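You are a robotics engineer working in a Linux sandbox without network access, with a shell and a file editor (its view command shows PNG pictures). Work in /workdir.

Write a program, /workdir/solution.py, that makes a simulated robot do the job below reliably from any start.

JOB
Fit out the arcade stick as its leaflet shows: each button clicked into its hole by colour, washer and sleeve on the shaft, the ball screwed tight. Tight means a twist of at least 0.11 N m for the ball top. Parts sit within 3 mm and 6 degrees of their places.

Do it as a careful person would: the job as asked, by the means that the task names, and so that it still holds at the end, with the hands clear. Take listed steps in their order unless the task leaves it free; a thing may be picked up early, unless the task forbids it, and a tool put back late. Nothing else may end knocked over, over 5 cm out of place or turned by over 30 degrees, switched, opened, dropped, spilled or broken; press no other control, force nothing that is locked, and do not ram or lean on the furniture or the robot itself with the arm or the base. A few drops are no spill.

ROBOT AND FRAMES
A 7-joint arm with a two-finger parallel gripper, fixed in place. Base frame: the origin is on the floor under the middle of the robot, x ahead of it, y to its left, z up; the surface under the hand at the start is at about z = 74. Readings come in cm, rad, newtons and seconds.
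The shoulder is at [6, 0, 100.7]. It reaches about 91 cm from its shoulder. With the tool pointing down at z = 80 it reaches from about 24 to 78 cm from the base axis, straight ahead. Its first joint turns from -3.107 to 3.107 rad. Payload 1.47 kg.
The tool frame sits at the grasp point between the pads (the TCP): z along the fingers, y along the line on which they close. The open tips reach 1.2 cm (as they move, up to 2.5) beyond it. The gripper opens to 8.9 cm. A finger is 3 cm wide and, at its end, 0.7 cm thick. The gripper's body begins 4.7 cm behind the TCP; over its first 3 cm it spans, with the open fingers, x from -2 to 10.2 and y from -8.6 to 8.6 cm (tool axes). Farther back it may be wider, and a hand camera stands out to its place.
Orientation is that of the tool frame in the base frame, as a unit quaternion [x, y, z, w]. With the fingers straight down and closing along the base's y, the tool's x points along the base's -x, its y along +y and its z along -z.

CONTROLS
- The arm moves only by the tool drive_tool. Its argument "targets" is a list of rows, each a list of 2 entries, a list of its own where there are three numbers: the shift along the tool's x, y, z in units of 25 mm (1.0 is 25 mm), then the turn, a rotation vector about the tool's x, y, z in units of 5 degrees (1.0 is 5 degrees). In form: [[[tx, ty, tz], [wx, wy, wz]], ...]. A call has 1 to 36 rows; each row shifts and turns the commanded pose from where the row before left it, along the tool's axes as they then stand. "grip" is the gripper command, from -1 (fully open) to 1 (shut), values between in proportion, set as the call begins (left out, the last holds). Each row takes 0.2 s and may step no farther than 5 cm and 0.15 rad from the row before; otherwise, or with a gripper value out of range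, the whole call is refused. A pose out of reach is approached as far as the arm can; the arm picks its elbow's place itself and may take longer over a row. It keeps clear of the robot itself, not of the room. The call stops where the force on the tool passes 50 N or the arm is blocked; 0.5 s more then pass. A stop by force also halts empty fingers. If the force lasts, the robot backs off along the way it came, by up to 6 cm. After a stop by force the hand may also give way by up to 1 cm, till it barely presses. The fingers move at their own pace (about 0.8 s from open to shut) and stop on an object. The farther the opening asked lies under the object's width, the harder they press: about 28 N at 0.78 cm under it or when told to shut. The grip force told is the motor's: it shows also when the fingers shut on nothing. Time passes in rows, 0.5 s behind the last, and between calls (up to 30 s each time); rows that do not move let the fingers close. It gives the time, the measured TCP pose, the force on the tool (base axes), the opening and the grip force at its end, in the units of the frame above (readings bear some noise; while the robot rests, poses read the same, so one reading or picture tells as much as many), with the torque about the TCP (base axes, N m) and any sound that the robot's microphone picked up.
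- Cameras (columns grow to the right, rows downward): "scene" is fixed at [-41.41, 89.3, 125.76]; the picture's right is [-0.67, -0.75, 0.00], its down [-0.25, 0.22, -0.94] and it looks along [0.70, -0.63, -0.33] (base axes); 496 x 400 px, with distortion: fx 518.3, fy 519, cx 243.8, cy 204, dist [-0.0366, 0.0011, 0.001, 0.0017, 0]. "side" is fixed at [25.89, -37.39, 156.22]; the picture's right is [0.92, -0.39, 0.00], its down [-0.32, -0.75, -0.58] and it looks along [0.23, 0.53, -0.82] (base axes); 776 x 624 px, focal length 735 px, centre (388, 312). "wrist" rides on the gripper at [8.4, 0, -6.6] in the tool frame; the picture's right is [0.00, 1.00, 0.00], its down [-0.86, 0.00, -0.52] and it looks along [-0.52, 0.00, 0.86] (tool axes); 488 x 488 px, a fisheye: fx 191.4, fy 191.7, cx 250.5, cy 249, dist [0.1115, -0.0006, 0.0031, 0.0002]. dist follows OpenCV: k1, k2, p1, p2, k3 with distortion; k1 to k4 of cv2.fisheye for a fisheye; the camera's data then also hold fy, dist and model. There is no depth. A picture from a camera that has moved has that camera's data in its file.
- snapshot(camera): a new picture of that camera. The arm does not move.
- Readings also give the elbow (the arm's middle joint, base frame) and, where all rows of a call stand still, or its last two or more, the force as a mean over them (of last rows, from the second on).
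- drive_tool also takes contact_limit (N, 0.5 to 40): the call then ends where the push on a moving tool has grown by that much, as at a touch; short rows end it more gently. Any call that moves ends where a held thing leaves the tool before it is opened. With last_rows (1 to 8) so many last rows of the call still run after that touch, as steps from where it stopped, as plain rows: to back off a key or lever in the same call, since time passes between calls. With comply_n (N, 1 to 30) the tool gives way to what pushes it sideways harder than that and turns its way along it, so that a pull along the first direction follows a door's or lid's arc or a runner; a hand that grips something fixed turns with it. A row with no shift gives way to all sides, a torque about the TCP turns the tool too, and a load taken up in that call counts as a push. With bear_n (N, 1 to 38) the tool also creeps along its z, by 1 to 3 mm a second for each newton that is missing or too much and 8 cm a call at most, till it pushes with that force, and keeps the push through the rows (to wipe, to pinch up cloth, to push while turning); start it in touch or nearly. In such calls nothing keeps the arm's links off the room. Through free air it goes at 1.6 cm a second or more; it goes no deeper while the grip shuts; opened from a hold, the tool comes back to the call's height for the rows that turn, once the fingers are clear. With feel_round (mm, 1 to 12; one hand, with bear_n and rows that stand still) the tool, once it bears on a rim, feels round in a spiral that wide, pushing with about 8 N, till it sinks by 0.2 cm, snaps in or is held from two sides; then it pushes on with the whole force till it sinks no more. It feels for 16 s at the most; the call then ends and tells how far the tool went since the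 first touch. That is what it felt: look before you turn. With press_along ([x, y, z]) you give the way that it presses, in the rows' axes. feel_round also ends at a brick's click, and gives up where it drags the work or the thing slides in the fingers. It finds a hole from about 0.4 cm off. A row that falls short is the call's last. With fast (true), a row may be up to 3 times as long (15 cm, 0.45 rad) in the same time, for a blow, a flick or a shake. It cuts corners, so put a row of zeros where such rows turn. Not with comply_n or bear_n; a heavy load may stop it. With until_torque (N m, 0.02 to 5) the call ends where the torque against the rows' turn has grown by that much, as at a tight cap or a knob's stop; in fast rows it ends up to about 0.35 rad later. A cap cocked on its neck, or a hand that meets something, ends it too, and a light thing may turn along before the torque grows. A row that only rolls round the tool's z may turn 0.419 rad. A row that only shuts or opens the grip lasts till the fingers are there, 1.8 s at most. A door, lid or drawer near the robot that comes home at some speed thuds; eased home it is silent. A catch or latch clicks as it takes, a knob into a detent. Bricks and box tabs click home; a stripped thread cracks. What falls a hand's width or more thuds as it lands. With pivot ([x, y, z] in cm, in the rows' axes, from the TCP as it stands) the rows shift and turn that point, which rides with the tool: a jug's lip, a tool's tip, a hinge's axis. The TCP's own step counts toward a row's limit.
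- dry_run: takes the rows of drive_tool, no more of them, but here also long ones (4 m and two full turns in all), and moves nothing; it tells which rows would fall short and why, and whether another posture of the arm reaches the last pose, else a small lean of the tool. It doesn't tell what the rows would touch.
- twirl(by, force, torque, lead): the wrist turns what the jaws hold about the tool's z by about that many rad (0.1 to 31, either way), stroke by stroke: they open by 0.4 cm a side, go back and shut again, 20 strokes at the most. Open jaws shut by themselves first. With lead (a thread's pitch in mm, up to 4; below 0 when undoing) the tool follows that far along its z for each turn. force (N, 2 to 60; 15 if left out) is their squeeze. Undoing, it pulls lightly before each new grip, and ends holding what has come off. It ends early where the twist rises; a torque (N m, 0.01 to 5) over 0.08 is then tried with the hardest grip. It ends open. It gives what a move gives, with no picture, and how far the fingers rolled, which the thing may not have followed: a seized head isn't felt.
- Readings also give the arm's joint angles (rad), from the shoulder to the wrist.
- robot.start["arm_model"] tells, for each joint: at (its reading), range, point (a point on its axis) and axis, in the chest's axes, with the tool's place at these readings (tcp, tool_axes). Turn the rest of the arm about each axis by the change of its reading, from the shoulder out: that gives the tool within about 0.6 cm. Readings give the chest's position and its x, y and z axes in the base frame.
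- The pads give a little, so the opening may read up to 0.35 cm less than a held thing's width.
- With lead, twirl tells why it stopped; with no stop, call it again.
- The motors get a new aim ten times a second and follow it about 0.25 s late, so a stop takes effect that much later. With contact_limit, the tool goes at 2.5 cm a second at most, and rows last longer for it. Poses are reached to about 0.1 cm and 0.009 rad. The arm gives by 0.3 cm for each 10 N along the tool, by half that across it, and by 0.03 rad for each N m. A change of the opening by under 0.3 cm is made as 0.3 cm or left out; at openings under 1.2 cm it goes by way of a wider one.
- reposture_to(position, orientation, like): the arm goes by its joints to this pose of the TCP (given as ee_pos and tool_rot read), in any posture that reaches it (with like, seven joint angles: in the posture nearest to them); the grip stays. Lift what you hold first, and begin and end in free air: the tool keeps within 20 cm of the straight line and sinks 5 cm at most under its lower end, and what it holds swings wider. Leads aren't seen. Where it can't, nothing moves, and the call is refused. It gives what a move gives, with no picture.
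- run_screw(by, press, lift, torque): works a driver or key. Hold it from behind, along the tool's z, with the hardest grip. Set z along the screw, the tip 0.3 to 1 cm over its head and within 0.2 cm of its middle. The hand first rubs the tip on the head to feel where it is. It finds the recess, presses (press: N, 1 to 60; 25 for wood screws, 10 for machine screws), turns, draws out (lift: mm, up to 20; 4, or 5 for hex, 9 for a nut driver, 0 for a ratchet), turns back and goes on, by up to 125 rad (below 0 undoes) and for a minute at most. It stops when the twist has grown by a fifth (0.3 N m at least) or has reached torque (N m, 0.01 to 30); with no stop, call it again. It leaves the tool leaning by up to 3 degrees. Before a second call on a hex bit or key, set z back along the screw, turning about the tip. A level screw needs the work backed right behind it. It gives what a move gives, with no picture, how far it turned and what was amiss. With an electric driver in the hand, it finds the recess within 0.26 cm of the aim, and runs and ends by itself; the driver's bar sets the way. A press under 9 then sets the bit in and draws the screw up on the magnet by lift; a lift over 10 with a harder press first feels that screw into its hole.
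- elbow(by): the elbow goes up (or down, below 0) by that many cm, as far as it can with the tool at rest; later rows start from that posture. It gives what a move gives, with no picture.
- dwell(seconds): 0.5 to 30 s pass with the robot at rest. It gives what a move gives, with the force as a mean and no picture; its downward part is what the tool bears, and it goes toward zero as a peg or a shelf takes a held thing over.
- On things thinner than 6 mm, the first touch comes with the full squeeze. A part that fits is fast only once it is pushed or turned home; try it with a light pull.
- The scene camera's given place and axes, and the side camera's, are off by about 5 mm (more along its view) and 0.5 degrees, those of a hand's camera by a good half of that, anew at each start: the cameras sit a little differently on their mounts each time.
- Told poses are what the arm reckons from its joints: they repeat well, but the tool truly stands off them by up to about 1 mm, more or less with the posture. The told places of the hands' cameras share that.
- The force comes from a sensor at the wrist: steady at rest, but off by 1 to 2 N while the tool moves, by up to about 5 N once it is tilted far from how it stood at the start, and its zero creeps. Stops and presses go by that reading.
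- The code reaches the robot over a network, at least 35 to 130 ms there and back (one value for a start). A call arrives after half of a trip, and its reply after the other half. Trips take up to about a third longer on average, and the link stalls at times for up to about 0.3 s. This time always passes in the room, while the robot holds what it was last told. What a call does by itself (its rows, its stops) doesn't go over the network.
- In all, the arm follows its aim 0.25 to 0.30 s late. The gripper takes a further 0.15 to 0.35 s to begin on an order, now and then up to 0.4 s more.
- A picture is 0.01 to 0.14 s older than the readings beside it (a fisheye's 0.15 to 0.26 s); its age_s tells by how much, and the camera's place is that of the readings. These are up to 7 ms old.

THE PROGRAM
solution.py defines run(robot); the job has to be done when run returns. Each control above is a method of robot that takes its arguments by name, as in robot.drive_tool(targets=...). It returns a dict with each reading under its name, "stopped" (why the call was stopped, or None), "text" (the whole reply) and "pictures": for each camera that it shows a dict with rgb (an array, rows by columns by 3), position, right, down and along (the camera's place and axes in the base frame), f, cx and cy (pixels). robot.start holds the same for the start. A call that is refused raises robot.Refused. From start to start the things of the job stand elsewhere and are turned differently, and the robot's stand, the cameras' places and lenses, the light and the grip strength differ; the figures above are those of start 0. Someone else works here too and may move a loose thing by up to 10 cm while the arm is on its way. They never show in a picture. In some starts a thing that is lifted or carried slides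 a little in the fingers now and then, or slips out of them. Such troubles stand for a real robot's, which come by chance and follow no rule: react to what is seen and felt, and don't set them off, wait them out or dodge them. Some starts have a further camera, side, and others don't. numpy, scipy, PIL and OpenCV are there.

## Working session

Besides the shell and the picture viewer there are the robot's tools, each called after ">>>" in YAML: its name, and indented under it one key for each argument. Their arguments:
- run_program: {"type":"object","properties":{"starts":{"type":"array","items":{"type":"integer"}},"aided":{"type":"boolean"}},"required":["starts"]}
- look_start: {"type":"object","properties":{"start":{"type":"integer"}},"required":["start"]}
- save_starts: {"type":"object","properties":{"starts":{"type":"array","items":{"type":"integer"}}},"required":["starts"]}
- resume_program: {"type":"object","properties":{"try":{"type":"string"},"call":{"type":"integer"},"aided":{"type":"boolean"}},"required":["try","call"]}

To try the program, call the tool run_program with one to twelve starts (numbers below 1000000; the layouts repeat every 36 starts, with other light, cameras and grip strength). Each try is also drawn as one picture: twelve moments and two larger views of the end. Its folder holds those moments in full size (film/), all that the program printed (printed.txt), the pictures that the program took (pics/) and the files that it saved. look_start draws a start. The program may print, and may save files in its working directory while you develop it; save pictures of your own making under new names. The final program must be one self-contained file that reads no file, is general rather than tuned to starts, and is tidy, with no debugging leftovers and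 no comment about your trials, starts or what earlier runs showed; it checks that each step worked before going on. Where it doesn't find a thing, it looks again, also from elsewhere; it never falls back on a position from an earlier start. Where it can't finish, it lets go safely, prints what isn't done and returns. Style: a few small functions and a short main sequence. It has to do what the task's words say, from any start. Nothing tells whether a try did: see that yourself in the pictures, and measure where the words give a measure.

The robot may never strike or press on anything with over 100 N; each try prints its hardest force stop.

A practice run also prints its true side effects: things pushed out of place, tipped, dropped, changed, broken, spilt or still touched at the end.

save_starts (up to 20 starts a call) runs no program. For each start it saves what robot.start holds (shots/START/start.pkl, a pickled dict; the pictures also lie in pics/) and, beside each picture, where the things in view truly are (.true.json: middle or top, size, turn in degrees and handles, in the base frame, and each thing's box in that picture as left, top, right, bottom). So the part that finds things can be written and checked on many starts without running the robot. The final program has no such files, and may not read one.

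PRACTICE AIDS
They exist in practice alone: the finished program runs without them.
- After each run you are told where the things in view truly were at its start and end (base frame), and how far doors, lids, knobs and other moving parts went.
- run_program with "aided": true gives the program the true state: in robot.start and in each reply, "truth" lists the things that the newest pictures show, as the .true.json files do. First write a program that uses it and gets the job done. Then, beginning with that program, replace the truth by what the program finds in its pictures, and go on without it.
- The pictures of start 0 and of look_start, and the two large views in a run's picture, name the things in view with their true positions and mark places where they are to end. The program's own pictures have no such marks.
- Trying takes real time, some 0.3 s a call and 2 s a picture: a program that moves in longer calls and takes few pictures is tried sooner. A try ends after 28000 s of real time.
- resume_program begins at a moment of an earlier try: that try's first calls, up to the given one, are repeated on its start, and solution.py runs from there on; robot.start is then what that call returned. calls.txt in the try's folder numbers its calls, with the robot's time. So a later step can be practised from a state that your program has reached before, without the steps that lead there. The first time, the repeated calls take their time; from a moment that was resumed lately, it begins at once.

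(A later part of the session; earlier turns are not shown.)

```bash
cd /workdir && cat build.sh && wc -l dev/p*.py && cat dev/p3.py
```

```text
#!/bin/sh
cd /workdir; cat dev/p1.py dev/p2.py dev/p3.py > dev/cur.py
if [ "$1" = final ]; then cp dev/cur.py solution.py; else cat dev/cur.py $1 dev/dbg.py > solution.py; fi
python3 -c "import ast;ast.parse(open('solution.py').read())" && python3 -c "import solution" ; rm -rf __pycache__
  299 dev/p1.py
  283 dev/p2.py
   78 dev/p2_old.py
  196 dev/p2a.py
  588 dev/p3.py
  465 dev/p3_old.py
 1909 total


# ---------------------------------------------------------------- getting about

@dataclass
class Pose:
    p: np.ndarray
    yaw: float
    tilt: float

    @property
    def axes(self):
        return tool_axes(self.yaw, self.tilt)

    @property
    def wrist(self):
        """The yaw as the last joint has to make it."""
        return wrap(self.yaw - bearing(self.p))

    def back(self, distance):
        return self.p - distance * self.axes[:, 2], self.yaw, self.tilt

    def placed(self, tool_points):
        return self.p + tool_points @ self.axes.T


def block_points(*spans):
    return box_corners(*(np.linspace(*span, 5) for span in spans))


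@cache
def finger_points(opening):
    half, tip = opening / 2, tip_reach(opening)
    return np.vstack([block_points((-1.5, 1.5), side * (half + np.array([0, 0.7])), (tip - 2, tip))
                      for side in (-1, 1)])


@cache
def hand_points(opening):
    """Points that fill out the fingers' links, the gripper's body and the camera, in the tool frame."""
    half, tip = opening / 2, tip_reach(opening)
    blocks = [((-2.3, 2.3), (-5, 5), (-9, -4.5)), ((-4, 4), (-5.5, 5.5), (-28, -11)),
              ((-6, -3), (-2.5, 2.5), (-13, -8)), ((7, 11), (-1.6, 1.6), (-10, -5.5))]
    for side in (-1, 1):
        blocks += [((-1.5, 1.5), side * (half + np.array([0, 1.8])), (tip - 5, tip - 2.2)),
                   ((-1, 1), side * (half + np.array([0, 4.2])), (-7, tip - 6))]
    return np.vstack([block_points(*block) for block in blocks])


def safe_level(arm, case, goal, tilt):
    """The TCP height at which the hand clears the case on its way to a goal; loads are carried low."""
    points = np.vstack([finger_points(arm.opening), hand_points(arm.opening)])
    sink = max(-(points @ tool_axes(0.0, t)[2]).min() for t in (0.0, tilt, arm.tilt))
    hang = max(-arm.held.kind.shape.bottom - 0.4, 0.4) if arm.held else 0.4
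    to_lever = np.linalg.norm((np.linspace(arm.p, goal, 40) - case.at(SHAFT))[:, :2], axis=1).min()
    low = arm.held and to_lever > 5.5 and max(abs(tilt), abs(arm.tilt)) < 0.3
    return case.pose[2] + (BUTTON_HEIGHT if low else case.lever) + 0.8 + sink + hang


def unwind(arm, case):
    """Bring the elbow, which wanders sideways as the arm works, back over the arm; done high and close in."""
    spot = np.r_[(SHOULDER + 44 * heading(bearing(arm.p)))[:2], case.pose[2] + 16]
    arm.move(np.r_[arm.p[:2], spot[2]])
    arm.move(spot)
    if arm.p[2] > spot[2] - 3:
        arm.read(arm.robot.reposture_to(
            position=spot.tolist(), orientation=Rotation.from_matrix(tool_axes(arm.yaw)).as_quat().tolist(),
            like=[bearing(spot), 0, 0, 2, 0, 1, wrap(bearing(spot) - arm.yaw)]))


def travel(arm, case, p, yaw, tilt=0.0):
    """Go up, across and down to a pose."""
    for _ in range(2):
        level = safe_level(arm, case, p, tilt)
        if ((arm.p[2] > level - 0.3 or arm.move(np.r_[arm.p[:2], level]))
                and arm.move(np.r_[p[:2], max(level, p[2])], yaw, tilt, step=2 if arm.held else 3)
                and (p[2] > level - 0.1 or arm.move(p, yaw, tilt, step=0.5, contact_limit=8))):
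            return
        if arm.stopped:
            break
        unwind(arm, case)
    raise Mishap("the part slipped out" if arm.held and not arm.holds(arm.held.kind.shape) else "the way is blocked")


def camera_over(point, level, yaw, tilt):
    """The TCP position at this level that puts the camera straight above a point."""
    return np.r_[(point - tool_axes(yaw, tilt) @ CAMERA)[:2], level]


def look_down(arm, case, point, yaw, tilt=0.0):
    tilt = np.clip(tilt, 0, 0.5)
    p = camera_over(point, case.pose[2] + 8, yaw, tilt)
    while not reachable(p, yaw, tilt) and np.linalg.norm(p - SHOULDER) > 50:
        p -= heading(bearing(p))
    travel(arm, case, np.r_[p[:2], safe_level(arm, case, p, tilt)], yaw, tilt)
    return arm.look()


def awkwardness(arm, case, pose, opening):
    """The cost of working at a pose: endless out of reach, high near the case, table or leaflet."""
    lifted = np.r_[pose.back(5)[0][:2], case.pose[2] + 8]
    if not all(reachable(p, pose.yaw, pose.tilt) for p in (pose.p, lifted)):
        return np.inf
    hand, fingers = pose.placed(hand_points(opening)), pose.placed(finger_points(opening))
    room = min(case.room(hand), hand[:, 2].min() - case.table - 1.2,
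               case.room(fingers) if pose.p[2] < case.pose[2] else np.inf)
    looking = fingers + camera_over(pose.p, lifted[2], pose.yaw, 0.0) - pose.p
    return (20 * max(0.8 - room, 0) + 0.3 * case.overhang(np.vstack([hand, looking]))
            + 0.1 * abs(pose.wrist - wrap(arm.yaw - bearing(arm.p))))


# ---------------------------------------------------------------- finding things

def find_case(arm, case):
    """Find the case from where the hand is, or else from high up along the bench."""
    if case.search(arm.look()):
        return
    for radius, direction in itertools.product((50, 38, 60), (bearing(arm.p), 0.6, 0.0, 1.2, -0.6, 1.8)):
        travel(arm, case, SHOULDER + radius * heading(direction) + 4 * UP, direction, 0.2)
        if case.search(arm.look()):
            return
    raise Failed("the case was not found")


def touch_panel(arm, case):
    spot = case.at((-4.5, -5.0))
    arm.grip(0)
    travel(arm, case, spot + 4.5 * UP, arm.yaw)
    arm.move(spot + UP, step=0.2, contact_limit=3)
    if not arm.stopped:
        raise Mishap("the panel was not felt")
    case.pose[2] = arm.p[2] - tip_reach(0)
    arm.move(arm.p + 5 * UP)


def view_case(arm, case):
    """Pictures of the panel from five sides, with the big holes' pixels in each."""
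    side = np.sign(wrap(arm.yaw - bearing(arm.p))) or 1
    views, pixels = [], []
    arm.grip(FULL_OPENING)
    for turn, ahead, aside, height in ((2.4, 7, 4, 11), (1.3, -1, 0, 9), (0, 3, -5, 13), (-1.3, 8, 0, 9), (-2.4, 2, 4, 11)):
        yaw = bearing(case.at(MIDDLE)) + side * turn
        travel(arm, case, case.at(MIDDLE, height) + tool_axes(yaw) @ [ahead - CAMERA[0], aside, 0], yaw)
        view = arm.look()
        if case.search(view):
            pose, _ = fit_edges([view], case.outline, case.place, case.pose, np.array([1, 1, 2, 0.1]), (5, 3, 2))
            views.append(view)
            pixels.append(view.project(case.place(pose, view, np.c_[BIG_HOLES, np.zeros(8)])))
    if len(views) < 4:
        raise Mishap("the case is out of sight")
    return views, pixels


def calibrate(arm, case):
    """Measure the case's pose and colour, and how the camera sits on the hand."""
    def place(x, view, points):
        view.remount(x[4:])
        return case.place(x, view, points)

    def residuals(x):
        gaps = [view.project(place(x, view, np.c_[BIG_HOLES, np.zeros(8)])) - seen
                for view, seen in zip(views, pixels)]
        return np.r_[np.ravel(gaps), (x - start) / spread]

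    find_case(arm, case)
    views, pixels = view_case(arm, case)
    touch_panel(arm, case)
    start, spread = np.r_[case.pose, arm.mount], np.array([2, 2, 0.001, 0.1, 0.5, 0.5, 1, 0.02, 0.02, 0.02])
    x, shares = fit_edges(views, case.outline, place, least_squares(residuals, start, x_scale=spread).x, spread)
    if shares.min() < 0.6:
        raise Mishap("the pictures of the case disagree")
    case.pose, arm.mount = x[:4], x[4:]
    bare = np.array([[case.at((along, -6)) for along in range(-12, 13)]])
    case.colour = np.median(np.log([view.sample(view.project(bare)) + 12 for view in views]), (0, 1, 2))


def survey(arm, case, shift):
    """Sweep the bench, `shift` ahead of the case's middle; returns the parts seen from two places."""
    arm.grip(FULL_OPENING)
    along = heading(case.forward - np.pi / 2)
    along *= np.sign((case.pose[:3] - arm.p) @ along) or 1
    views = []
    for x in (-33, -22, -9, 9, 22, 33):
        point = case.pose[:3] + x * along + shift * heading(case.forward)
        yaw = bearing(point)
        point = point - max(np.linalg.norm((point - SHOULDER)[:2]) - 80, 0) * heading(yaw)
        for tilt in (0.45, 0.2, 0.0, 0.7):
            p = camera_over(point, case.table + 17, yaw, tilt)
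            if reachable(p, yaw, tilt):
                travel(arm, case, p, yaw, tilt)
                views.append(arm.look())
                if abs(x) < 10 and not case.track(views[-1]) and case.search(views[-1]):
                    case.track(views[-1])
                break
    sightings = [spot_parts(view, case, False) + spot_parts(view, case, True) for view in views]
    parts = []
    for first, second in itertools.combinations(sightings, 2):
        parts += [replace(a if a.score > b.score else b, score=(a.score + b.score) / 2 - 0.1 * a.apart(b))
                  for a, b in itertools.product(first, second) if a.kind is b.kind and a.apart(b) < 0.9]
    return [part for part in parts if part.score > 0.47]


class Stock:
    """The loose parts as last seen, and the sightings and grasps that came to nothing."""

    def __init__(self):
        self.parts, self.doubts, self.misses = [], [], []
        self.spilt = False
        self.shifts = itertools.cycle((0, -8, 6))

    def promise(self, part):
        """How well a part was seen, with a lead for the way that parts are laid out."""
        doubts = sum(part.apart(other) < 1 and part.axis @ other.axis > 0.8 for other in self.doubts)
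        return part.score + 0.05 * (part.lean < 0.1) - 0.15 * doubts

    def take(self, arm, case, kind):
        """Strike off and return the likeliest part of a kind, sweeping the bench if none is known."""
        for _ in range(3):
            if any(part.kind is kind for part in self.parts):
                break
            self.parts = survey(arm, case, next(self.shifts))
        choices = [part for part in self.parts if part.kind is kind]
        if not choices:
            raise Failed(f"no {kind.name} was found")
        # Only a spilt part can lie on the panel; there it would be in the way, so it goes first.
        guess = max(choices, key=lambda part: self.promise(part) + (0.4 if self.spilt else -0.2) * case.bears(part))
        self.parts = [part for part in self.parts if part.apart(guess) > 2]
        return guess


# ---------------------------------------------------------------- taking a part

def righting_tilt(held):
    """The tool's tilt at which the held part stands upright."""
    return np.arctan2(held.axis[0], -held.axis[2])


def upside_up(held):
    """A washer or sleeve goes on either way round: count its axis towards the hand."""
    if held.kind.shape in (WASHER, SLEEVE) and held.axis[2] > 0:
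        return replace(held, axis=-held.axis)
    return held


def fits_in(held):
    """True if the part can be fitted the way it is held."""
    least, most = {BALL: (-0.15, 0.15), WASHER: (-0.4, 0.6), SLEEVE: TILT_RANGE}.get(held.kind.shape, (-0.3, 0.3))
    return least < righting_tilt(held) < most


def resting_tilt(held):
    """The tool's tilt for setting the held part down, and whether it then stands or lies."""
    tilt = righting_tilt(held)
    stands = abs(tilt) < 0.4 if held.kind.shape is SLEEVE else TILT_RANGE[0] < tilt < TILT_RANGE[1]
    return tilt if stands else tilt - np.sign(tilt) * 1.5, stands


def regrasps(held):
    """How often the held part has to be set down and taken anew before it can be fitted."""
    tilt, stands = resting_tilt(held)
    return 0 if fits_in(held) else 1 if stands else 2 if TILT_RANGE[0] < tilt < TILT_RANGE[1] else 9


def grasp_choices(part):
    """Grasps that close square to the part's axis and keep the finger tips off the floor."""
    shape, spare = part.kind.shape, part.centre[2] - part.floor - 0.08
    upright = abs(part.axis[2]) > 0.97
    if upright:
        yaws = bearing(part.centre) + np.arange(-2.55, 2.56, 0.15)
    else:
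        yaws = np.arctan2(part.axis[1], part.axis[0]) + np.array([0, np.pi])
    slides = (0,) if shape is not SLEEVE else (0, 0.45) if upright else (0, -0.5, 0.5, -1, 1)
    for yaw, tilt, slide in itertools.product(yaws, (0, 0.12, 0.24, 0.36, 0.48, 0.64, 0.8, -0.24, -0.5), slides):
        needed = 1.5 - (spare - shape.overlap * np.cos(tilt)) / max(abs(np.sin(tilt)), 0.01)
        x = -np.sign(tilt) * np.clip(2 * abs(tilt) if upright else needed, 0, 0.9)
        overlap = min(shape.overlap, (spare - (1.5 - abs(x)) * abs(np.sin(tilt))) / np.cos(tilt))
        if overlap > -0.02:
            centre = part.centre + slide * part.axis
            yield Pose(centre - tool_axes(yaw, tilt) @ [x, 0, tip_reach(shape.width) - overlap], yaw, tilt)


def crowding(view, part):
    """A function that tells how much a grasp is hindered by what a view shows round the part."""
    plan = Plan(view, np.r_[part.centre[:2], part.floor + 0.9], 7, 0.1)
    corner = plan.points[0, 0]
    own = (view.crossing(part.outline(view.eye)[0], corner[2]) - corner)[:, :2] / plan.cell
    mask = cv2.fillConvexPoly(np.zeros(plan.field.shape), cv2.convexHull(own.round().astype(np.int32)), 1)
    edges = np.clip((abs(plan.field) - 0.8) / 0.15, 0, 1) * (1 - cv2.dilate(mask, np.ones((9, 9))))
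    edges = cv2.GaussianBlur(edges, None, 2)
    # The washer's rails run along its tray, and the fingers have to close across them.
    grain = np.angle(plan.field[np.linalg.norm(plan.points - part.centre, axis=2) < 6.5].mean()) / 2

    def cost(grasp):
        tips = grasp.placed(finger_points(part.kind.shape.width + FINGER_PLAY))
        under = map_coordinates(edges, ((tips - corner) / plan.cell).T[1::-1], order=1)
        low = under * (tips[:, 2] < part.floor + 1.35)
        return (3 * under.mean() + 60 * low.mean() + 4 * low.max()
                + 20 * (part.kind.shape is WASHER) * np.cos(grasp.yaw - grain) ** 2)

    return cost


def plan_grasp(arm, case, stock, part, view=None):
    """The reachable grasp that has most room and needs least turning of the part."""
    def cost(grasp):
        held = upside_up(part.within(grasp.p, grasp.axes))
        turning = 2 * abs(grasp.tilt) + (8 if case.bears(part) else 4) * regrasps(held)
        repeats = sum(np.linalg.norm(grasp.p - miss.p) < 0.4 and np.trace(grasp.axes.T @ miss.axes) > 2.9
                      for miss in stock.misses)
        return (awkwardness(arm, case, grasp, part.kind.shape.width + FINGER_PLAY) + turning + 2 * repeats
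                + 0.2 * abs(abs(grasp.wrist) - 1.6) + 0.3 * abs(held.centre @ held.axis + grip_depth)
                + (crowded(grasp) if view else 0))

    crowded = view and crowding(view, part)
    grip_depth = tip_reach(part.kind.shape.width) - part.kind.shape.overlap
    best = min(grasp_choices(part), key=cost, default=None)
    if best is None or cost(best) == np.inf:
        raise Mishap(f"the {part.kind.name} is out of reach")
    return best


def settled(part, views):
    """The part as fitted to the view from above, scored by how well all views bear it out."""
    standing = abs(part.axis[2]) > 0.95
    lean = 0.001 if part.kind.shape in (BALL, SLEEVE) else 0.2
    free = part.fitted(views, [0.5, 0.5, 0.5, lean, lean, 0.001 if standing else 0.3])
    rise, sway = abs(free.centre[2] - part.centre[2]), abs(free.lean - part.lean)
    score = 0.35 * part.score + 0.65 * free.score - 0.125 * rise - 0.1 * sway
    if rise > 0.6 or sway > 0.3 or 0.3 < part.axis[2] < 0.95:
        return replace(free, score=score)
    resting = part if standing else replace(part, axis=free.axis)
    return replace(resting.fitted(views[:1], [0.3, 0.3] + [0.001] * 4, reaches=(2, 1.5)), score=score)


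def inspect(arm, case, stock, guess):
    """Look at a part from above and from the side. Returns it with a grasp, the hand near it."""
    arm.grip(guess.kind.shape.width + FINGER_PLAY)
    grasp = plan_grasp(arm, case, stock, guess)
    above = look_down(arm, case, guess.middle, grasp.yaw, grasp.tilt)
    rivals = [part for part in spot_parts(above, case, case.bears(guess)) if part.apart(guess) < 1.7]
    likely = max((part for part in rivals if part.kind is guess.kind), key=stock.promise, default=None)
    if likely is None:
        raise Mishap(f"the {guess.kind.name} is not where it was")
    travel(arm, case, *plan_grasp(arm, case, stock, likely, above).back(3.5))
    views = [above, arm.look()]
    part = max((settled(rival, views) for rival in rivals), key=stock.promise)
    if part.kind is not guess.kind or part.score < (0.4 if case.bears(guess) else 0.5):
        raise Mishap(f"the {guess.kind.name} is not there at a closer look")
    return part, plan_grasp(arm, case, stock, part, above)


def seen_in_hand(arm, view, held):
    """Where the held part appears to be, in the tool frame."""
    fit = held.moved(arm.p, arm.axes).fitted([view], [0.02, 0.3, 0.3] + [0.001] * 3, arm.axes, (4, 2.5, 1.5))
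    return fit.within(arm.p, arm.axes) if fit.score > 0.5 else held


def pick(arm, case, stock, part, grasp):
    shape = part.kind.shape
    if abs(wrap(grasp.yaw - arm.yaw)) + abs(grasp.tilt - arm.tilt) > 0.35:
        travel(arm, case, *grasp.back(3.5))
    for distance, step in ((1.2, 0.5), (0.4, 0.3), (0, 0.2)):
        if not arm.move(*grasp.back(distance), step=step, contact_limit=4) and np.linalg.norm(arm.p - grasp.p) > 0.25:
            stock.misses.append(grasp)
            arm.move(*grasp.back(3.5))
            raise Mishap(f"something is in the way to the {part.kind.name}")
    arm.grip(shape.width - 1)
    if not arm.holds(shape, 0.25):
        stock.misses.append(grasp)
        arm.grip(shape.width + FINGER_PLAY)
        raise Mishap(f"the {part.kind.name} was missed")
    arm.held = upside_up(part.within(arm.p, arm.axes))
    arm.held.centre[1] = arm.held.axis[1] = 0
    arm.sight = seen_in_hand(arm, arm.look(), arm.held)
    arm.held.centre[1] = arm.sight.centre[1]
    if not (arm.move(arm.p + 1.5 * UP, step=0.5) and arm.move(arm.p - 3 * arm.axes[:, 2])):
        raise Mishap(f"the {part.kind.name} did not come up")


def lift_out(arm, case, part):
    """Take a part that lies against the case, closing the fingers along the wall."""
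    local = case.local(part.middle)[:2]
    gaps = abs(local) - CASE_HALF
    outward = case.pose[3] + np.pi / 2 * gaps.argmax() + np.pi * (local[gaps.argmax()] < 0)
    p = np.r_[part.middle[:2], case.table + tip_reach(0) + 0.4] + max(1.8 - gaps.max(), 0) * heading(outward)
    grasp = min((Pose(p, outward + turn, 0.0) for turn in (0, np.pi)), key=lambda pose: awkwardness(arm, case, pose, 5))
    arm.grip(part.kind.shape.width + 2)
    travel(arm, case, grasp.p, grasp.yaw)
    arm.grip(0)
    if arm.opening < 1:
        arm.grip(3)
        raise Mishap(f"the {part.kind.name} was missed")
    arm.held = Part(part.kind, np.r_[p[:2], case.table - part.kind.shape.bottom], UP).within(arm.p, arm.axes)


def check_hold(arm, view):
    """Follow a slide of the part down the fingers, and mask the part in the view."""
    if not arm.holds(arm.held.kind.shape):
        raise Mishap(f"the {arm.held.kind.name} was lost")
    sight = seen_in_hand(arm, view, arm.sight)
    if sight.centre[2] - arm.sight.centre[2] > 0.18:
        arm.held = replace(arm.held, centre=arm.held.centre + sight.centre - arm.sight.centre)
        arm.sight = sight
    view.hide(sight.outline(CAMERA)[0] * 1.08 - sight.centre * 0.08)


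def let_go(arm):
    arm.held = None
    arm.grip(arm.opening + 0.75)
    arm.move(arm.p + 3 * UP, step=1)


def placing_pose(arm, case, targets, tilt, wrist=None):
    """The handiest pose at this tilt that brings the held part's centre to one of the targets."""
    poses = [Pose(target - tool_axes(yaw, tilt) @ arm.held.centre, yaw, tilt)
             for target in targets for yaw in bearing(target) + np.arange(-2.4, 2.41, 0.15)]
    return min(poses, key=lambda pose: awkwardness(arm, case, pose, arm.held.kind.shape.width + 0.7)
               + (0 if wrist is None else abs(pose.wrist - wrist)))


def set_down(arm, case):
    """Put the held part on a bare spot of the panel: upright if the hand can tilt so far, else lying."""
    held, shape = arm.held, arm.held.kind.shape
    tilt, stands = resting_tilt(held)
    spots = [case.at(spot, -shape.bottom if stands else shape.width / 2) for spot in FREE_SPOTS]
    pose = placing_pose(arm, case, spots, np.clip(tilt, *TILT_RANGE))
    travel(arm, case, pose.p + UP, pose.yaw, pose.tilt)
    arm.move(pose.p - 0.5 * UP, step=0.15, contact_limit=3)
    let_go(arm)
    return replace(held.moved(pose.p, pose.axes), score=2.0, floor=case.pose[2])


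def fetch(arm, case, stock, kind):
    """Get a part of this kind into the hand, held so that it can be fitted."""
    for _ in range(6):
        part = stock.take(arm, case, kind)
        hemmed_in = not case.bears(part) and case.room(part.middle[None]) < (2 if part.lean < 0.1 else 3.9)
        try:
            if hemmed_in:
                lift_out(arm, case, part)
            else:
                part, grasp = inspect(arm, case, stock, part)
                pick(arm, case, stock, part, grasp)
        except Mishap:
            stock.doubts.append(part)
            raise
        stock.doubts, stock.misses = [], []
        if fits_in(arm.held) and not hemmed_in:
            return
        stock.parts.append(set_down(arm, case))
    raise Failed(f"the {kind.name} could not be turned upright")


# ---------------------------------------------------------------- fitting a part

def insert(arm, case, hole, entry, depth, enough, wrist=None):
    """Lower the held part `depth` into or onto its place; its lower end meets that at `entry`."""
    def pose(height):
        end = arm.held.centre + shape.bottom * arm.held.axis
        return case.at(hole, entry + height) - tool_axes(yaw, tilt) @ end

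    shape, tilt = arm.held.kind.shape, righting_tilt(arm.held)
    for _ in range(4):
        yaw = placing_pose(arm, case, [case.at(hole, entry - depth - shape.bottom)], tilt, wrist).yaw
        view = look_down(arm, case, (case.at(hole) + case.at(MIDDLE)) / 2, yaw, tilt)
        check_hold(arm, view)
        if not case.track(view):
            find_case(arm, case)
            continue
        travel(arm, case, pose(1.5), yaw, tilt)
        for height, step in ((0.7, 0.3), (0.25, 0.2), (-depth, 0.15)):
            if not arm.move(pose(height), yaw, tilt, step=step, contact_limit=6):
                break
        if arm.holds(shape) and arm.p[2] > pose(-enough)[2]:
            arm.rest(3, bear_n=4, feel_round=2.5, press_along=(-UP @ arm.axes).tolist())
        if arm.p[2] <= pose(-enough)[2] and arm.holds(shape):
            return
    raise Mishap(f"the {arm.held.kind.name} would not go in")


def confirm(arm, case, kind, height):
    """Check by eye that a part sits on the shaft at this height."""
    for turn in (1.3, -1.3, 0.0):
        yaw = bearing(case.at(SHAFT)) + turn * (np.sign(wrap(arm.yaw - bearing(arm.p))) or 1)
        view = look_down(arm, case, case.at(SHAFT) + 6 * heading(yaw), yaw)
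        tracked = case.track(view)
        seen = Part(kind, case.at(SHAFT, height), UP).fitted([view], [0.3, 0.3, 0.1] + [0.001] * 3, reaches=(5, 3, 1.5))
        if seen.score > 0.7:
            return seen
        if not tracked:
            find_case(arm, case)
    raise Mishap(f"the {kind.name} is not on the shaft")


def fit_button(arm, case, hole):
    kind = arm.held.kind
    arm.heard = ""
    insert(arm, case, hole, 0, 0.8, 0.5)
    let_go(arm)
    arm.grip(0)
    for force in (20, 28, 28):
        if force > 20:
            travel(arm, case, case.at(hole, tip_reach(0) + 4), arm.yaw)
        arm.move(case.at(hole, tip_reach(0) + 1.7), arm.yaw, 0.0, step=0.5, contact_limit=10)
        arm.move(case.at(hole, tip_reach(0) - 0.5), step=0.2, contact_limit=force)
        top = arm.p[2] - tip_reach(0) - case.pose[2]
        arm.move(arm.p + 3 * UP)
        if top < BUTTON_HEIGHT + (0.25 if "snap" in arm.heard else 0.05) and top > BUTTON_HEIGHT - 0.4:
            return case.add(kind, hole, 0.08)
        if not case.track(look_down(arm, case, case.at(MIDDLE), arm.yaw)):
            find_case(arm, case)
    raise Mishap(f"the {kind.name} did not click")


def fit_washer(arm, case, hole):
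    insert(arm, case, hole, SHAFT_HEIGHT, 2.8, 1.5)
    let_go(arm)
    confirm(arm, case, DUST_WASHER, 0.1)
    case.add(DUST_WASHER, hole, 0.1)


def fit_sleeve(arm, case, hole):
    insert(arm, case, hole, SHAFT_HEIGHT, 3.1 if abs(righting_tilt(arm.held)) < 0.5 else 1.9, 1.5)
    let_go(arm)
    confirm(arm, case, SHAFT_SLEEVE, 1.35)


def fit_ball(arm, case, hole):
    insert(arm, case, hole, SHAFT_HEIGHT, 0.6, 0.15, wrist=2.4)
    arm.held, case.lever = None, SHAFT_HEIGHT + 2.9
    for _ in range(5):
        if not arm.read(arm.robot.twirl(by=25, force=15, torque=0.16, lead=1.0)):
            break
    tight = "torque asked" in (arm.stopped or "")
    arm.move(arm.p + 5 * UP)
    confirm(arm, case, BALL_TOP, 4.2)
    if not tight:
        raise Failed("the ball did not tighten")


def install(arm, case, stock, kind, hole, fit):
    try:
        if arm.held:
            set_down(arm, case)
        if abs(arm.joints[2]) > 1:
            unwind(arm, case)
        fetch(arm, case, stock, kind)
        fit(arm, case, hole)
    except Mishap:
        stock.parts = []
        stock.spilt |= arm.held is not None
        if not arm.holds(kind.shape):
            arm.held = None
        raise
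    stock.spilt = False


def persist(step, attempts):
    """Repeat a step until it passes without a mishap."""
    for _ in range(attempts - 1):
        try:
            return step()
        except Mishap as mishap:
            print(f"Trying again: {mishap}.")
    return step()


def withdraw(arm, case):
    """Put down whatever is still held and lift the hand clear."""
    if arm.held:
        with suppress(Failed):
            set_down(arm, case)
    arm.move(arm.p + 5 * UP)


def run(robot):
    arm, case, stock = Arm(robot), Case(), Stock()
    steps = [(kind, hole, fit_button) for kind, hole in LEAFLET_BUTTONS]
    steps += [(DUST_WASHER, SHAFT, fit_washer), (SHAFT_SLEEVE, SHAFT, fit_sleeve), (BALL_TOP, SHAFT, fit_ball)]
    try:
        persist(lambda: calibrate(arm, case), 3)
        while steps:
            persist(lambda: install(arm, case, stock, *steps[0]), 9)
            steps.pop(0)
        print("The arcade stick is fitted out.")
    except (Failed, robot.Refused) as failure:
        print(f"Stopped: {failure}. Not fitted: {', '.join(step[0].name for step in steps)}.")
    withdraw(arm, case)
```

```bash
cd /workdir && cat dev/p1.py
```

```text
"""Fit out the arcade stick: nine buttons, dust washer, shaft sleeve and ball top.

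Lengths are in cm, angles in rad. Everything is found with the wrist camera, whose
mounting error is first measured on the hole pattern of the case.
"""
import itertools
from contextlib import suppress
from dataclasses import dataclass, replace
from functools import cache

import cv2
import numpy as np
from scipy.ndimage import gaussian_filter1d, map_coordinates, maximum_filter
from scipy.optimize import least_squares
from scipy.spatial.transform import Rotation

UP = np.array([0.0, 0.0, 1.0])

# The robot: shoulder, and the camera's place in the tool frame.
SHOULDER = np.array([6.0, 0.0, 100.7])
CAMERA = np.array([8.4, 0.0, -6.6])
FULL_OPENING, FINGER_PLAY = 8.9, 0.9
TILT_RANGE = (-0.87, 1.2)
TABLE_GUESS = 74.0

# The case: x runs from the lever to the buttons, y towards the START button.
CASE_HALF = np.array([15.0, 10.0])
CASE_HEIGHT, BUTTON_HEIGHT = 5.8, 0.9
SHAFT, SHAFT_HEIGHT = (-9.2, -0.4), 3.6
BIG_HOLES = [(-0.8, 1.0), (3.0, 2.4), (6.8, 2.4), (10.6, 1.8),
             (-0.8, -3.0), (3.0, -1.6), (6.8, -1.6), (10.6, -2.2)]
START_HOLE = (-1.8, 7.2)
MIDDLE = (3.0, 0.0)  # of the hole pattern
FREE_SPOTS = [(-9.0, -6.8), (7.5, 7.0), (3.0, -7.0), (-9.0, 6.5)]
TRAY_FLOOR, RAIL_HEIGHT = 0.4, 1.2


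class Failed(Exception):
    """A step could not be done."""


class Mishap(Failed):
    """Something went amiss that a new attempt may put right."""


# ---------------------------------------------------------------- geometry

def unit(v):
    return v / np.maximum(np.linalg.norm(v, axis=-1, keepdims=True), 1e-9)


def wrap(angle):
    return (angle + np.pi) % (2 * np.pi) - np.pi


def heading(angle):
    return np.stack([np.cos(angle), np.sin(angle), 0 * angle], -1)


def bearing(p):
    """Direction of a point as seen from the shoulder."""
    return np.arctan2(p[1] - SHOULDER[1], p[0] - SHOULDER[0])


def tool_axes(yaw, tilt=0.0):
    """Fingers down with the camera on the side `yaw`; a positive tilt raises the camera."""
    upright = np.column_stack([heading(yaw), heading(yaw - np.pi / 2), -UP])
    return upright @ Rotation.from_rotvec([0, tilt, 0]).as_matrix()


def tip_reach(opening):
    """How far the finger tips stand beyond the TCP."""
    return np.interp(opening, [0, 1.4, 3.3, 4.5, 6.0, 8.9], [2.47, 2.53, 2.5, 2.37, 2.14, 1.27])


def reachable(p, yaw, tilt=0.0):
    """True if the arm gets there unstretched and with its last joint clear of the stops."""
    along = tool_axes(yaw, tilt)[:, 2]
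    flange = p - 24.7 * along - SHOULDER
    stretch = np.hypot(flange @ along, np.linalg.norm(np.cross(flange, along)) - 7.6)
    return 17 < stretch < 63.8 and abs(wrap(yaw - bearing(p))) < 2.6


def ring(centre, radius, count=40):
    """Points and tangents of a level circle."""
    angles = np.linspace(0, 2 * np.pi, count, endpoint=False)
    return centre + radius * heading(angles), heading(angles + np.pi / 2)


def frame_round(axis):
    """Some set of axes whose third one is `axis`."""
    axis = unit(axis)
    first = unit(np.cross(np.eye(3)[abs(axis).argmin()], axis))
    return np.column_stack([first, np.cross(axis, first), axis])


def box_corners(xs, ys, zs):
    return np.array(list(itertools.product(xs, ys, zs)), float)


def join(pieces):
    return tuple(np.concatenate(column) for column in zip(*pieces))


# ---------------------------------------------------------------- the arm

class Arm:
    """Keeps the last readings and moves the tool in base coordinates."""

    def __init__(self, robot):
        self.robot = robot
        self.mount = np.zeros(6)
        self.heard = ""
        self.held = self.sight = None
        self.read(robot.start)

    def read(self, reply):
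        self.p = np.array(reply["ee_pos"], float)
        self.axes = Rotation.from_quat(reply["tool_rot"]).as_matrix()
        self.yaw = np.arctan2(self.axes[0, 1], -self.axes[1, 1])
        self.tilt = np.arctan2(self.axes[:, 2] @ heading(self.yaw), -self.axes[2, 2])
        self.opening = reply["opening"]
        self.stopped = reply["stopped"]
        self.heard += str(reply.get("heard") or "")
        self.joints = reply["joint angles"]
        self.reply = reply
        return not self.stopped

    def drive(self, rows, **options):
        return self.read(self.robot.drive_tool(targets=rows, **options))

    def rest(self, rows=1, **options):
        return self.drive([[[0, 0, 0], [0, 0, 0]]] * rows, **options)

    def grip(self, opening):
        self.rest(grip=float(np.clip(1 - 2 * opening / FULL_OPENING, -1, 1)))

    def move(self, p, yaw=None, tilt=None, step=3.0, **options):
        """Go straight to a pose, turning the way that the last joint allows. False if it falls short."""
        yaw = self.yaw if yaw is None else yaw
        tilt = self.tilt if tilt is None else tilt
        turn = (wrap(yaw - bearing(p)) - wrap(self.yaw - bearing(self.p))
                + wrap(bearing(p) - bearing(self.p)))
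        swing = np.hypot(turn, tilt - self.tilt)
        count = int(max(np.linalg.norm(p - self.p) / step, swing / 0.12)) + 1
        rows, axes = [], self.axes
        for share in np.arange(1, count + 1) / count:
            goal = tool_axes(self.yaw + share * turn, self.tilt + share * (tilt - self.tilt))
            shift = (p - self.p) @ axes / count / 2.5
            spin = Rotation.from_matrix(axes.T @ goal).as_rotvec(degrees=True) / 5
            rows.append([shift.tolist(), spin.tolist()])
            axes = goal
        unhindered = all(self.drive(rows[i:i + 36], **options) for i in range(0, count, 36))
        return unhindered and np.linalg.norm(self.p - p) < 0.5 and abs(wrap(self.yaw - yaw)) < 0.1

    def holds(self, shape, slack=0.8):
        """True if the fingers, told to squeeze, are kept about as far apart as that shape is wide."""
        return -slack < self.opening - shape.width < 0.15

    def look(self):
        self.rest()
        picture = self.robot.snapshot(camera="wrist")["pictures"]["wrist"]
        return View(picture, self)


# ---------------------------------------------------------------- pictures

def tint(log_rgb):
    red, green, blue = np.moveaxis(log_rgb, -1, 0)
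    return np.stack([red - green, blue - green, (red + green + blue) / 3], -1)


class View:
    """A picture of the wrist camera, with the camera's pose and the hand masked out."""

    def __init__(self, picture, arm):
        self.rgb = picture["rgb"].astype(np.float32)
        self.focal = np.array([picture["f"], picture["fy"]])
        self.centre = np.array([picture["cx"], picture["cy"]])
        self.lens = np.r_[np.array(picture["dist"])[::-1], 1]
        self.told_eye = np.array(picture["position"], float)
        self.told_axes = Rotation.from_matrix(
            np.array([picture[key] for key in ("right", "down", "along")])).as_matrix()
        self.tool, self.tool_axes = arm.p, arm.axes
        self.remount(arm.mount)
        self.clear = np.zeros(self.rgb.shape[:2], np.uint8)
        cv2.circle(self.clear, self.centre.astype(int).tolist(), len(self.clear) // 2 - 10, 1, -1)
        half, tip = arm.opening / 2, tip_reach(arm.opening)
        for side in (-1, 1):
            self.hide(box_corners((-1.6, 1.6), side * (half + np.array([-0.1, 0.9])), (-2, tip + 0.1)))
            self.hide(box_corners((-1.6, 1.8), side * (half + np.array([0, 2.2])), (-4, tip - 2)))
            self.hide(box_corners((-1.6, 1.8), side * (half + np.array([0, 5])), (-6, tip - 4.5)))
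        self.clear[int(self.project(self.tool + self.tool_axes @ [2.2, 0, -4.3])[1]):] = 0

    def remount(self, mount):
        """Correct the told pose by a shift and a turn in the camera's own axes."""
        self.eye = self.told_eye + mount[:3] @ self.told_axes
        self.axes = Rotation.from_rotvec(mount[3:]).as_matrix() @ self.told_axes

    def hide(self, tool_points):
        pixels = self.project(self.tool + tool_points @ self.tool_axes.T)
        cv2.fillConvexPoly(self.clear, cv2.convexHull(pixels.astype(np.int32)), 0)

    def project(self, points):
        q = (points - self.eye) @ self.axes.T
        off_axis = np.maximum(np.hypot(q[..., 0], q[..., 1]), 1e-9)
        angle = np.arctan2(off_axis, q[..., 2])
        bent = angle * np.polyval(self.lens, angle ** 2)
        return q[..., :2] * (bent / off_axis)[..., None] * self.focal + self.centre

    def crossing(self, points, height):
        """Where the sight lines through these points cross a level plane."""
        rays = points - self.eye
        return self.eye + rays * (height - self.eye[2]) / rays[..., 2:]

    def sample(self, pixels):
        return np.maximum(cv2.remap(self.rgb, pixels.astype(np.float32), None, cv2.INTER_CUBIC), 0)

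    def shows(self, pixels):
        return map_coordinates(self.clear, [pixels[..., 1], pixels[..., 0]], order=0) > 0

    def edges(self, points, tangents, reach):
        """The strongest edge across each point: its pixel, normal and contrast (0 if hidden)."""
        pixels = self.project(points)
        normals = unit(self.project(points + 0.01 * tangents) - pixels)[:, ::-1] * [1, -1]
        offsets = np.arange(-reach - 2, reach + 2.01, 0.25)
        light = (self.sample(pixels[:, None] + normals[:, None] * offsets[:, None]) / 255) ** 2.2
        slopes = np.linalg.norm(gaussian_filter1d(light, 2.5, axis=1, order=1), axis=2)
        slopes *= 1.8 / (light.mean((1, 2))[:, None] + 0.005)
        best = slopes[:, 8:-8].argmax(1) + 8
        before, peak, after = (slopes[np.arange(len(best)), best + i] for i in (-1, 0, 1))
        fine = np.clip((before - after) / np.minimum(before - 2 * peak + after, -1e-9) / 2, -1, 1)
        found = pixels + normals * (offsets[best] + fine / 4)[:, None]
        return found, normals, peak * (peak >= np.maximum(before, after)) * self.shows(pixels)


class Plan:
    """A view redrawn on a level plane, to search it for outlines of known size."""

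    def __init__(self, view, centre, half, cell):
        steps = np.arange(-half, half, cell)
        self.cell = cell
        self.points = centre + np.stack([*np.meshgrid(steps, steps), np.zeros((len(steps),) * 2)], -1)
        pixels = view.project(self.points)
        self.log = np.log(view.sample(pixels) + 12)
        gy, gx = np.gradient(cv2.GaussianBlur(self.log, None, 0.8), cell, axis=(0, 1))
        slope = gx + 1j * gy
        self.field = (slope ** 2).sum(2) / ((abs(slope) ** 2).sum(2) + 0.3 ** 2) * view.shows(pixels)

    def mean(self, width):
        """The log colour, averaged over squares of that width."""
        return cv2.blur(self.log, (int(width / self.cell) | 1,) * 2)

    def match(self, points, tangents):
        """For every cell, how well the edges run along this outline (at most 1)."""
        cells = np.round(points[:, :2] / self.cell).astype(int)
        size = abs(cells).max()
        kernel = np.zeros((2 * size + 1,) * 2, complex)
        np.add.at(kernel, tuple((cells + size).T[::-1]), -(tangents[:, 0] + 1j * tangents[:, 1]) ** 2)
        kernel /= (tangents[:, :2] ** 2).sum()
        return sum(cv2.filter2D(part(self.field).astype(np.float32), -1, part(kernel),
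                                borderType=cv2.BORDER_CONSTANT) for part in (np.real, np.imag))

    def peaks(self, score, least, count):
        """The best local maxima of a score map, as index pairs."""
        rows, columns = np.nonzero((score == maximum_filter(score, int(2 / self.cell))) & (score > least))
        order = np.argsort(-score[rows, columns])[:count]
        return list(zip(rows[order], columns[order]))


def fit_edges(views, outline, place, start, spread, reaches=(3, 2, 1.5)):
    """Adjust parameters until a model's edges lie on those of the pictures.

    outline(x, view) gives the model's points and tangents, place(x, view, points) puts them
    into the room. Returns the parameters and, per view, the share of points on an edge.
    """
    x = start = np.array(start, float)
    for reach in reaches:
        marks = []
        for view in views:
            points, tangents = outline(x, view)
            placed = place(x, view, points)
            found, normals, contrast = view.edges(placed, place(x, view, points + tangents) - placed, reach)
            marks.append((view, points, found, normals, np.clip(contrast / 0.06 - 0.25, 0, 1),
                          view.shows(view.project(placed))))

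        def gaps(x):
            return [np.sum((view.project(place(x, view, points)) - found) * normals, 1)
                    for view, points, found, normals, _, _ in marks]

        def residuals(x):
            softened = [mark[4] * np.sign(gap) * np.sqrt(np.log1p((gap / (0.25 * reach)) ** 2))
                        for mark, gap in zip(marks, gaps(x))]
            return np.concatenate(softened + [(x - start) / spread])

        x = least_squares(residuals, x, x_scale=spread, max_nfev=15).x
    shares = [np.sum((mark[4] > 0.2) & (abs(gap) < 1.1)) / max(mark[5].sum(), 0.4 * len(gap), 1)
              for mark, gap in zip(marks, gaps(x))]
    return x, np.array(shares)
```

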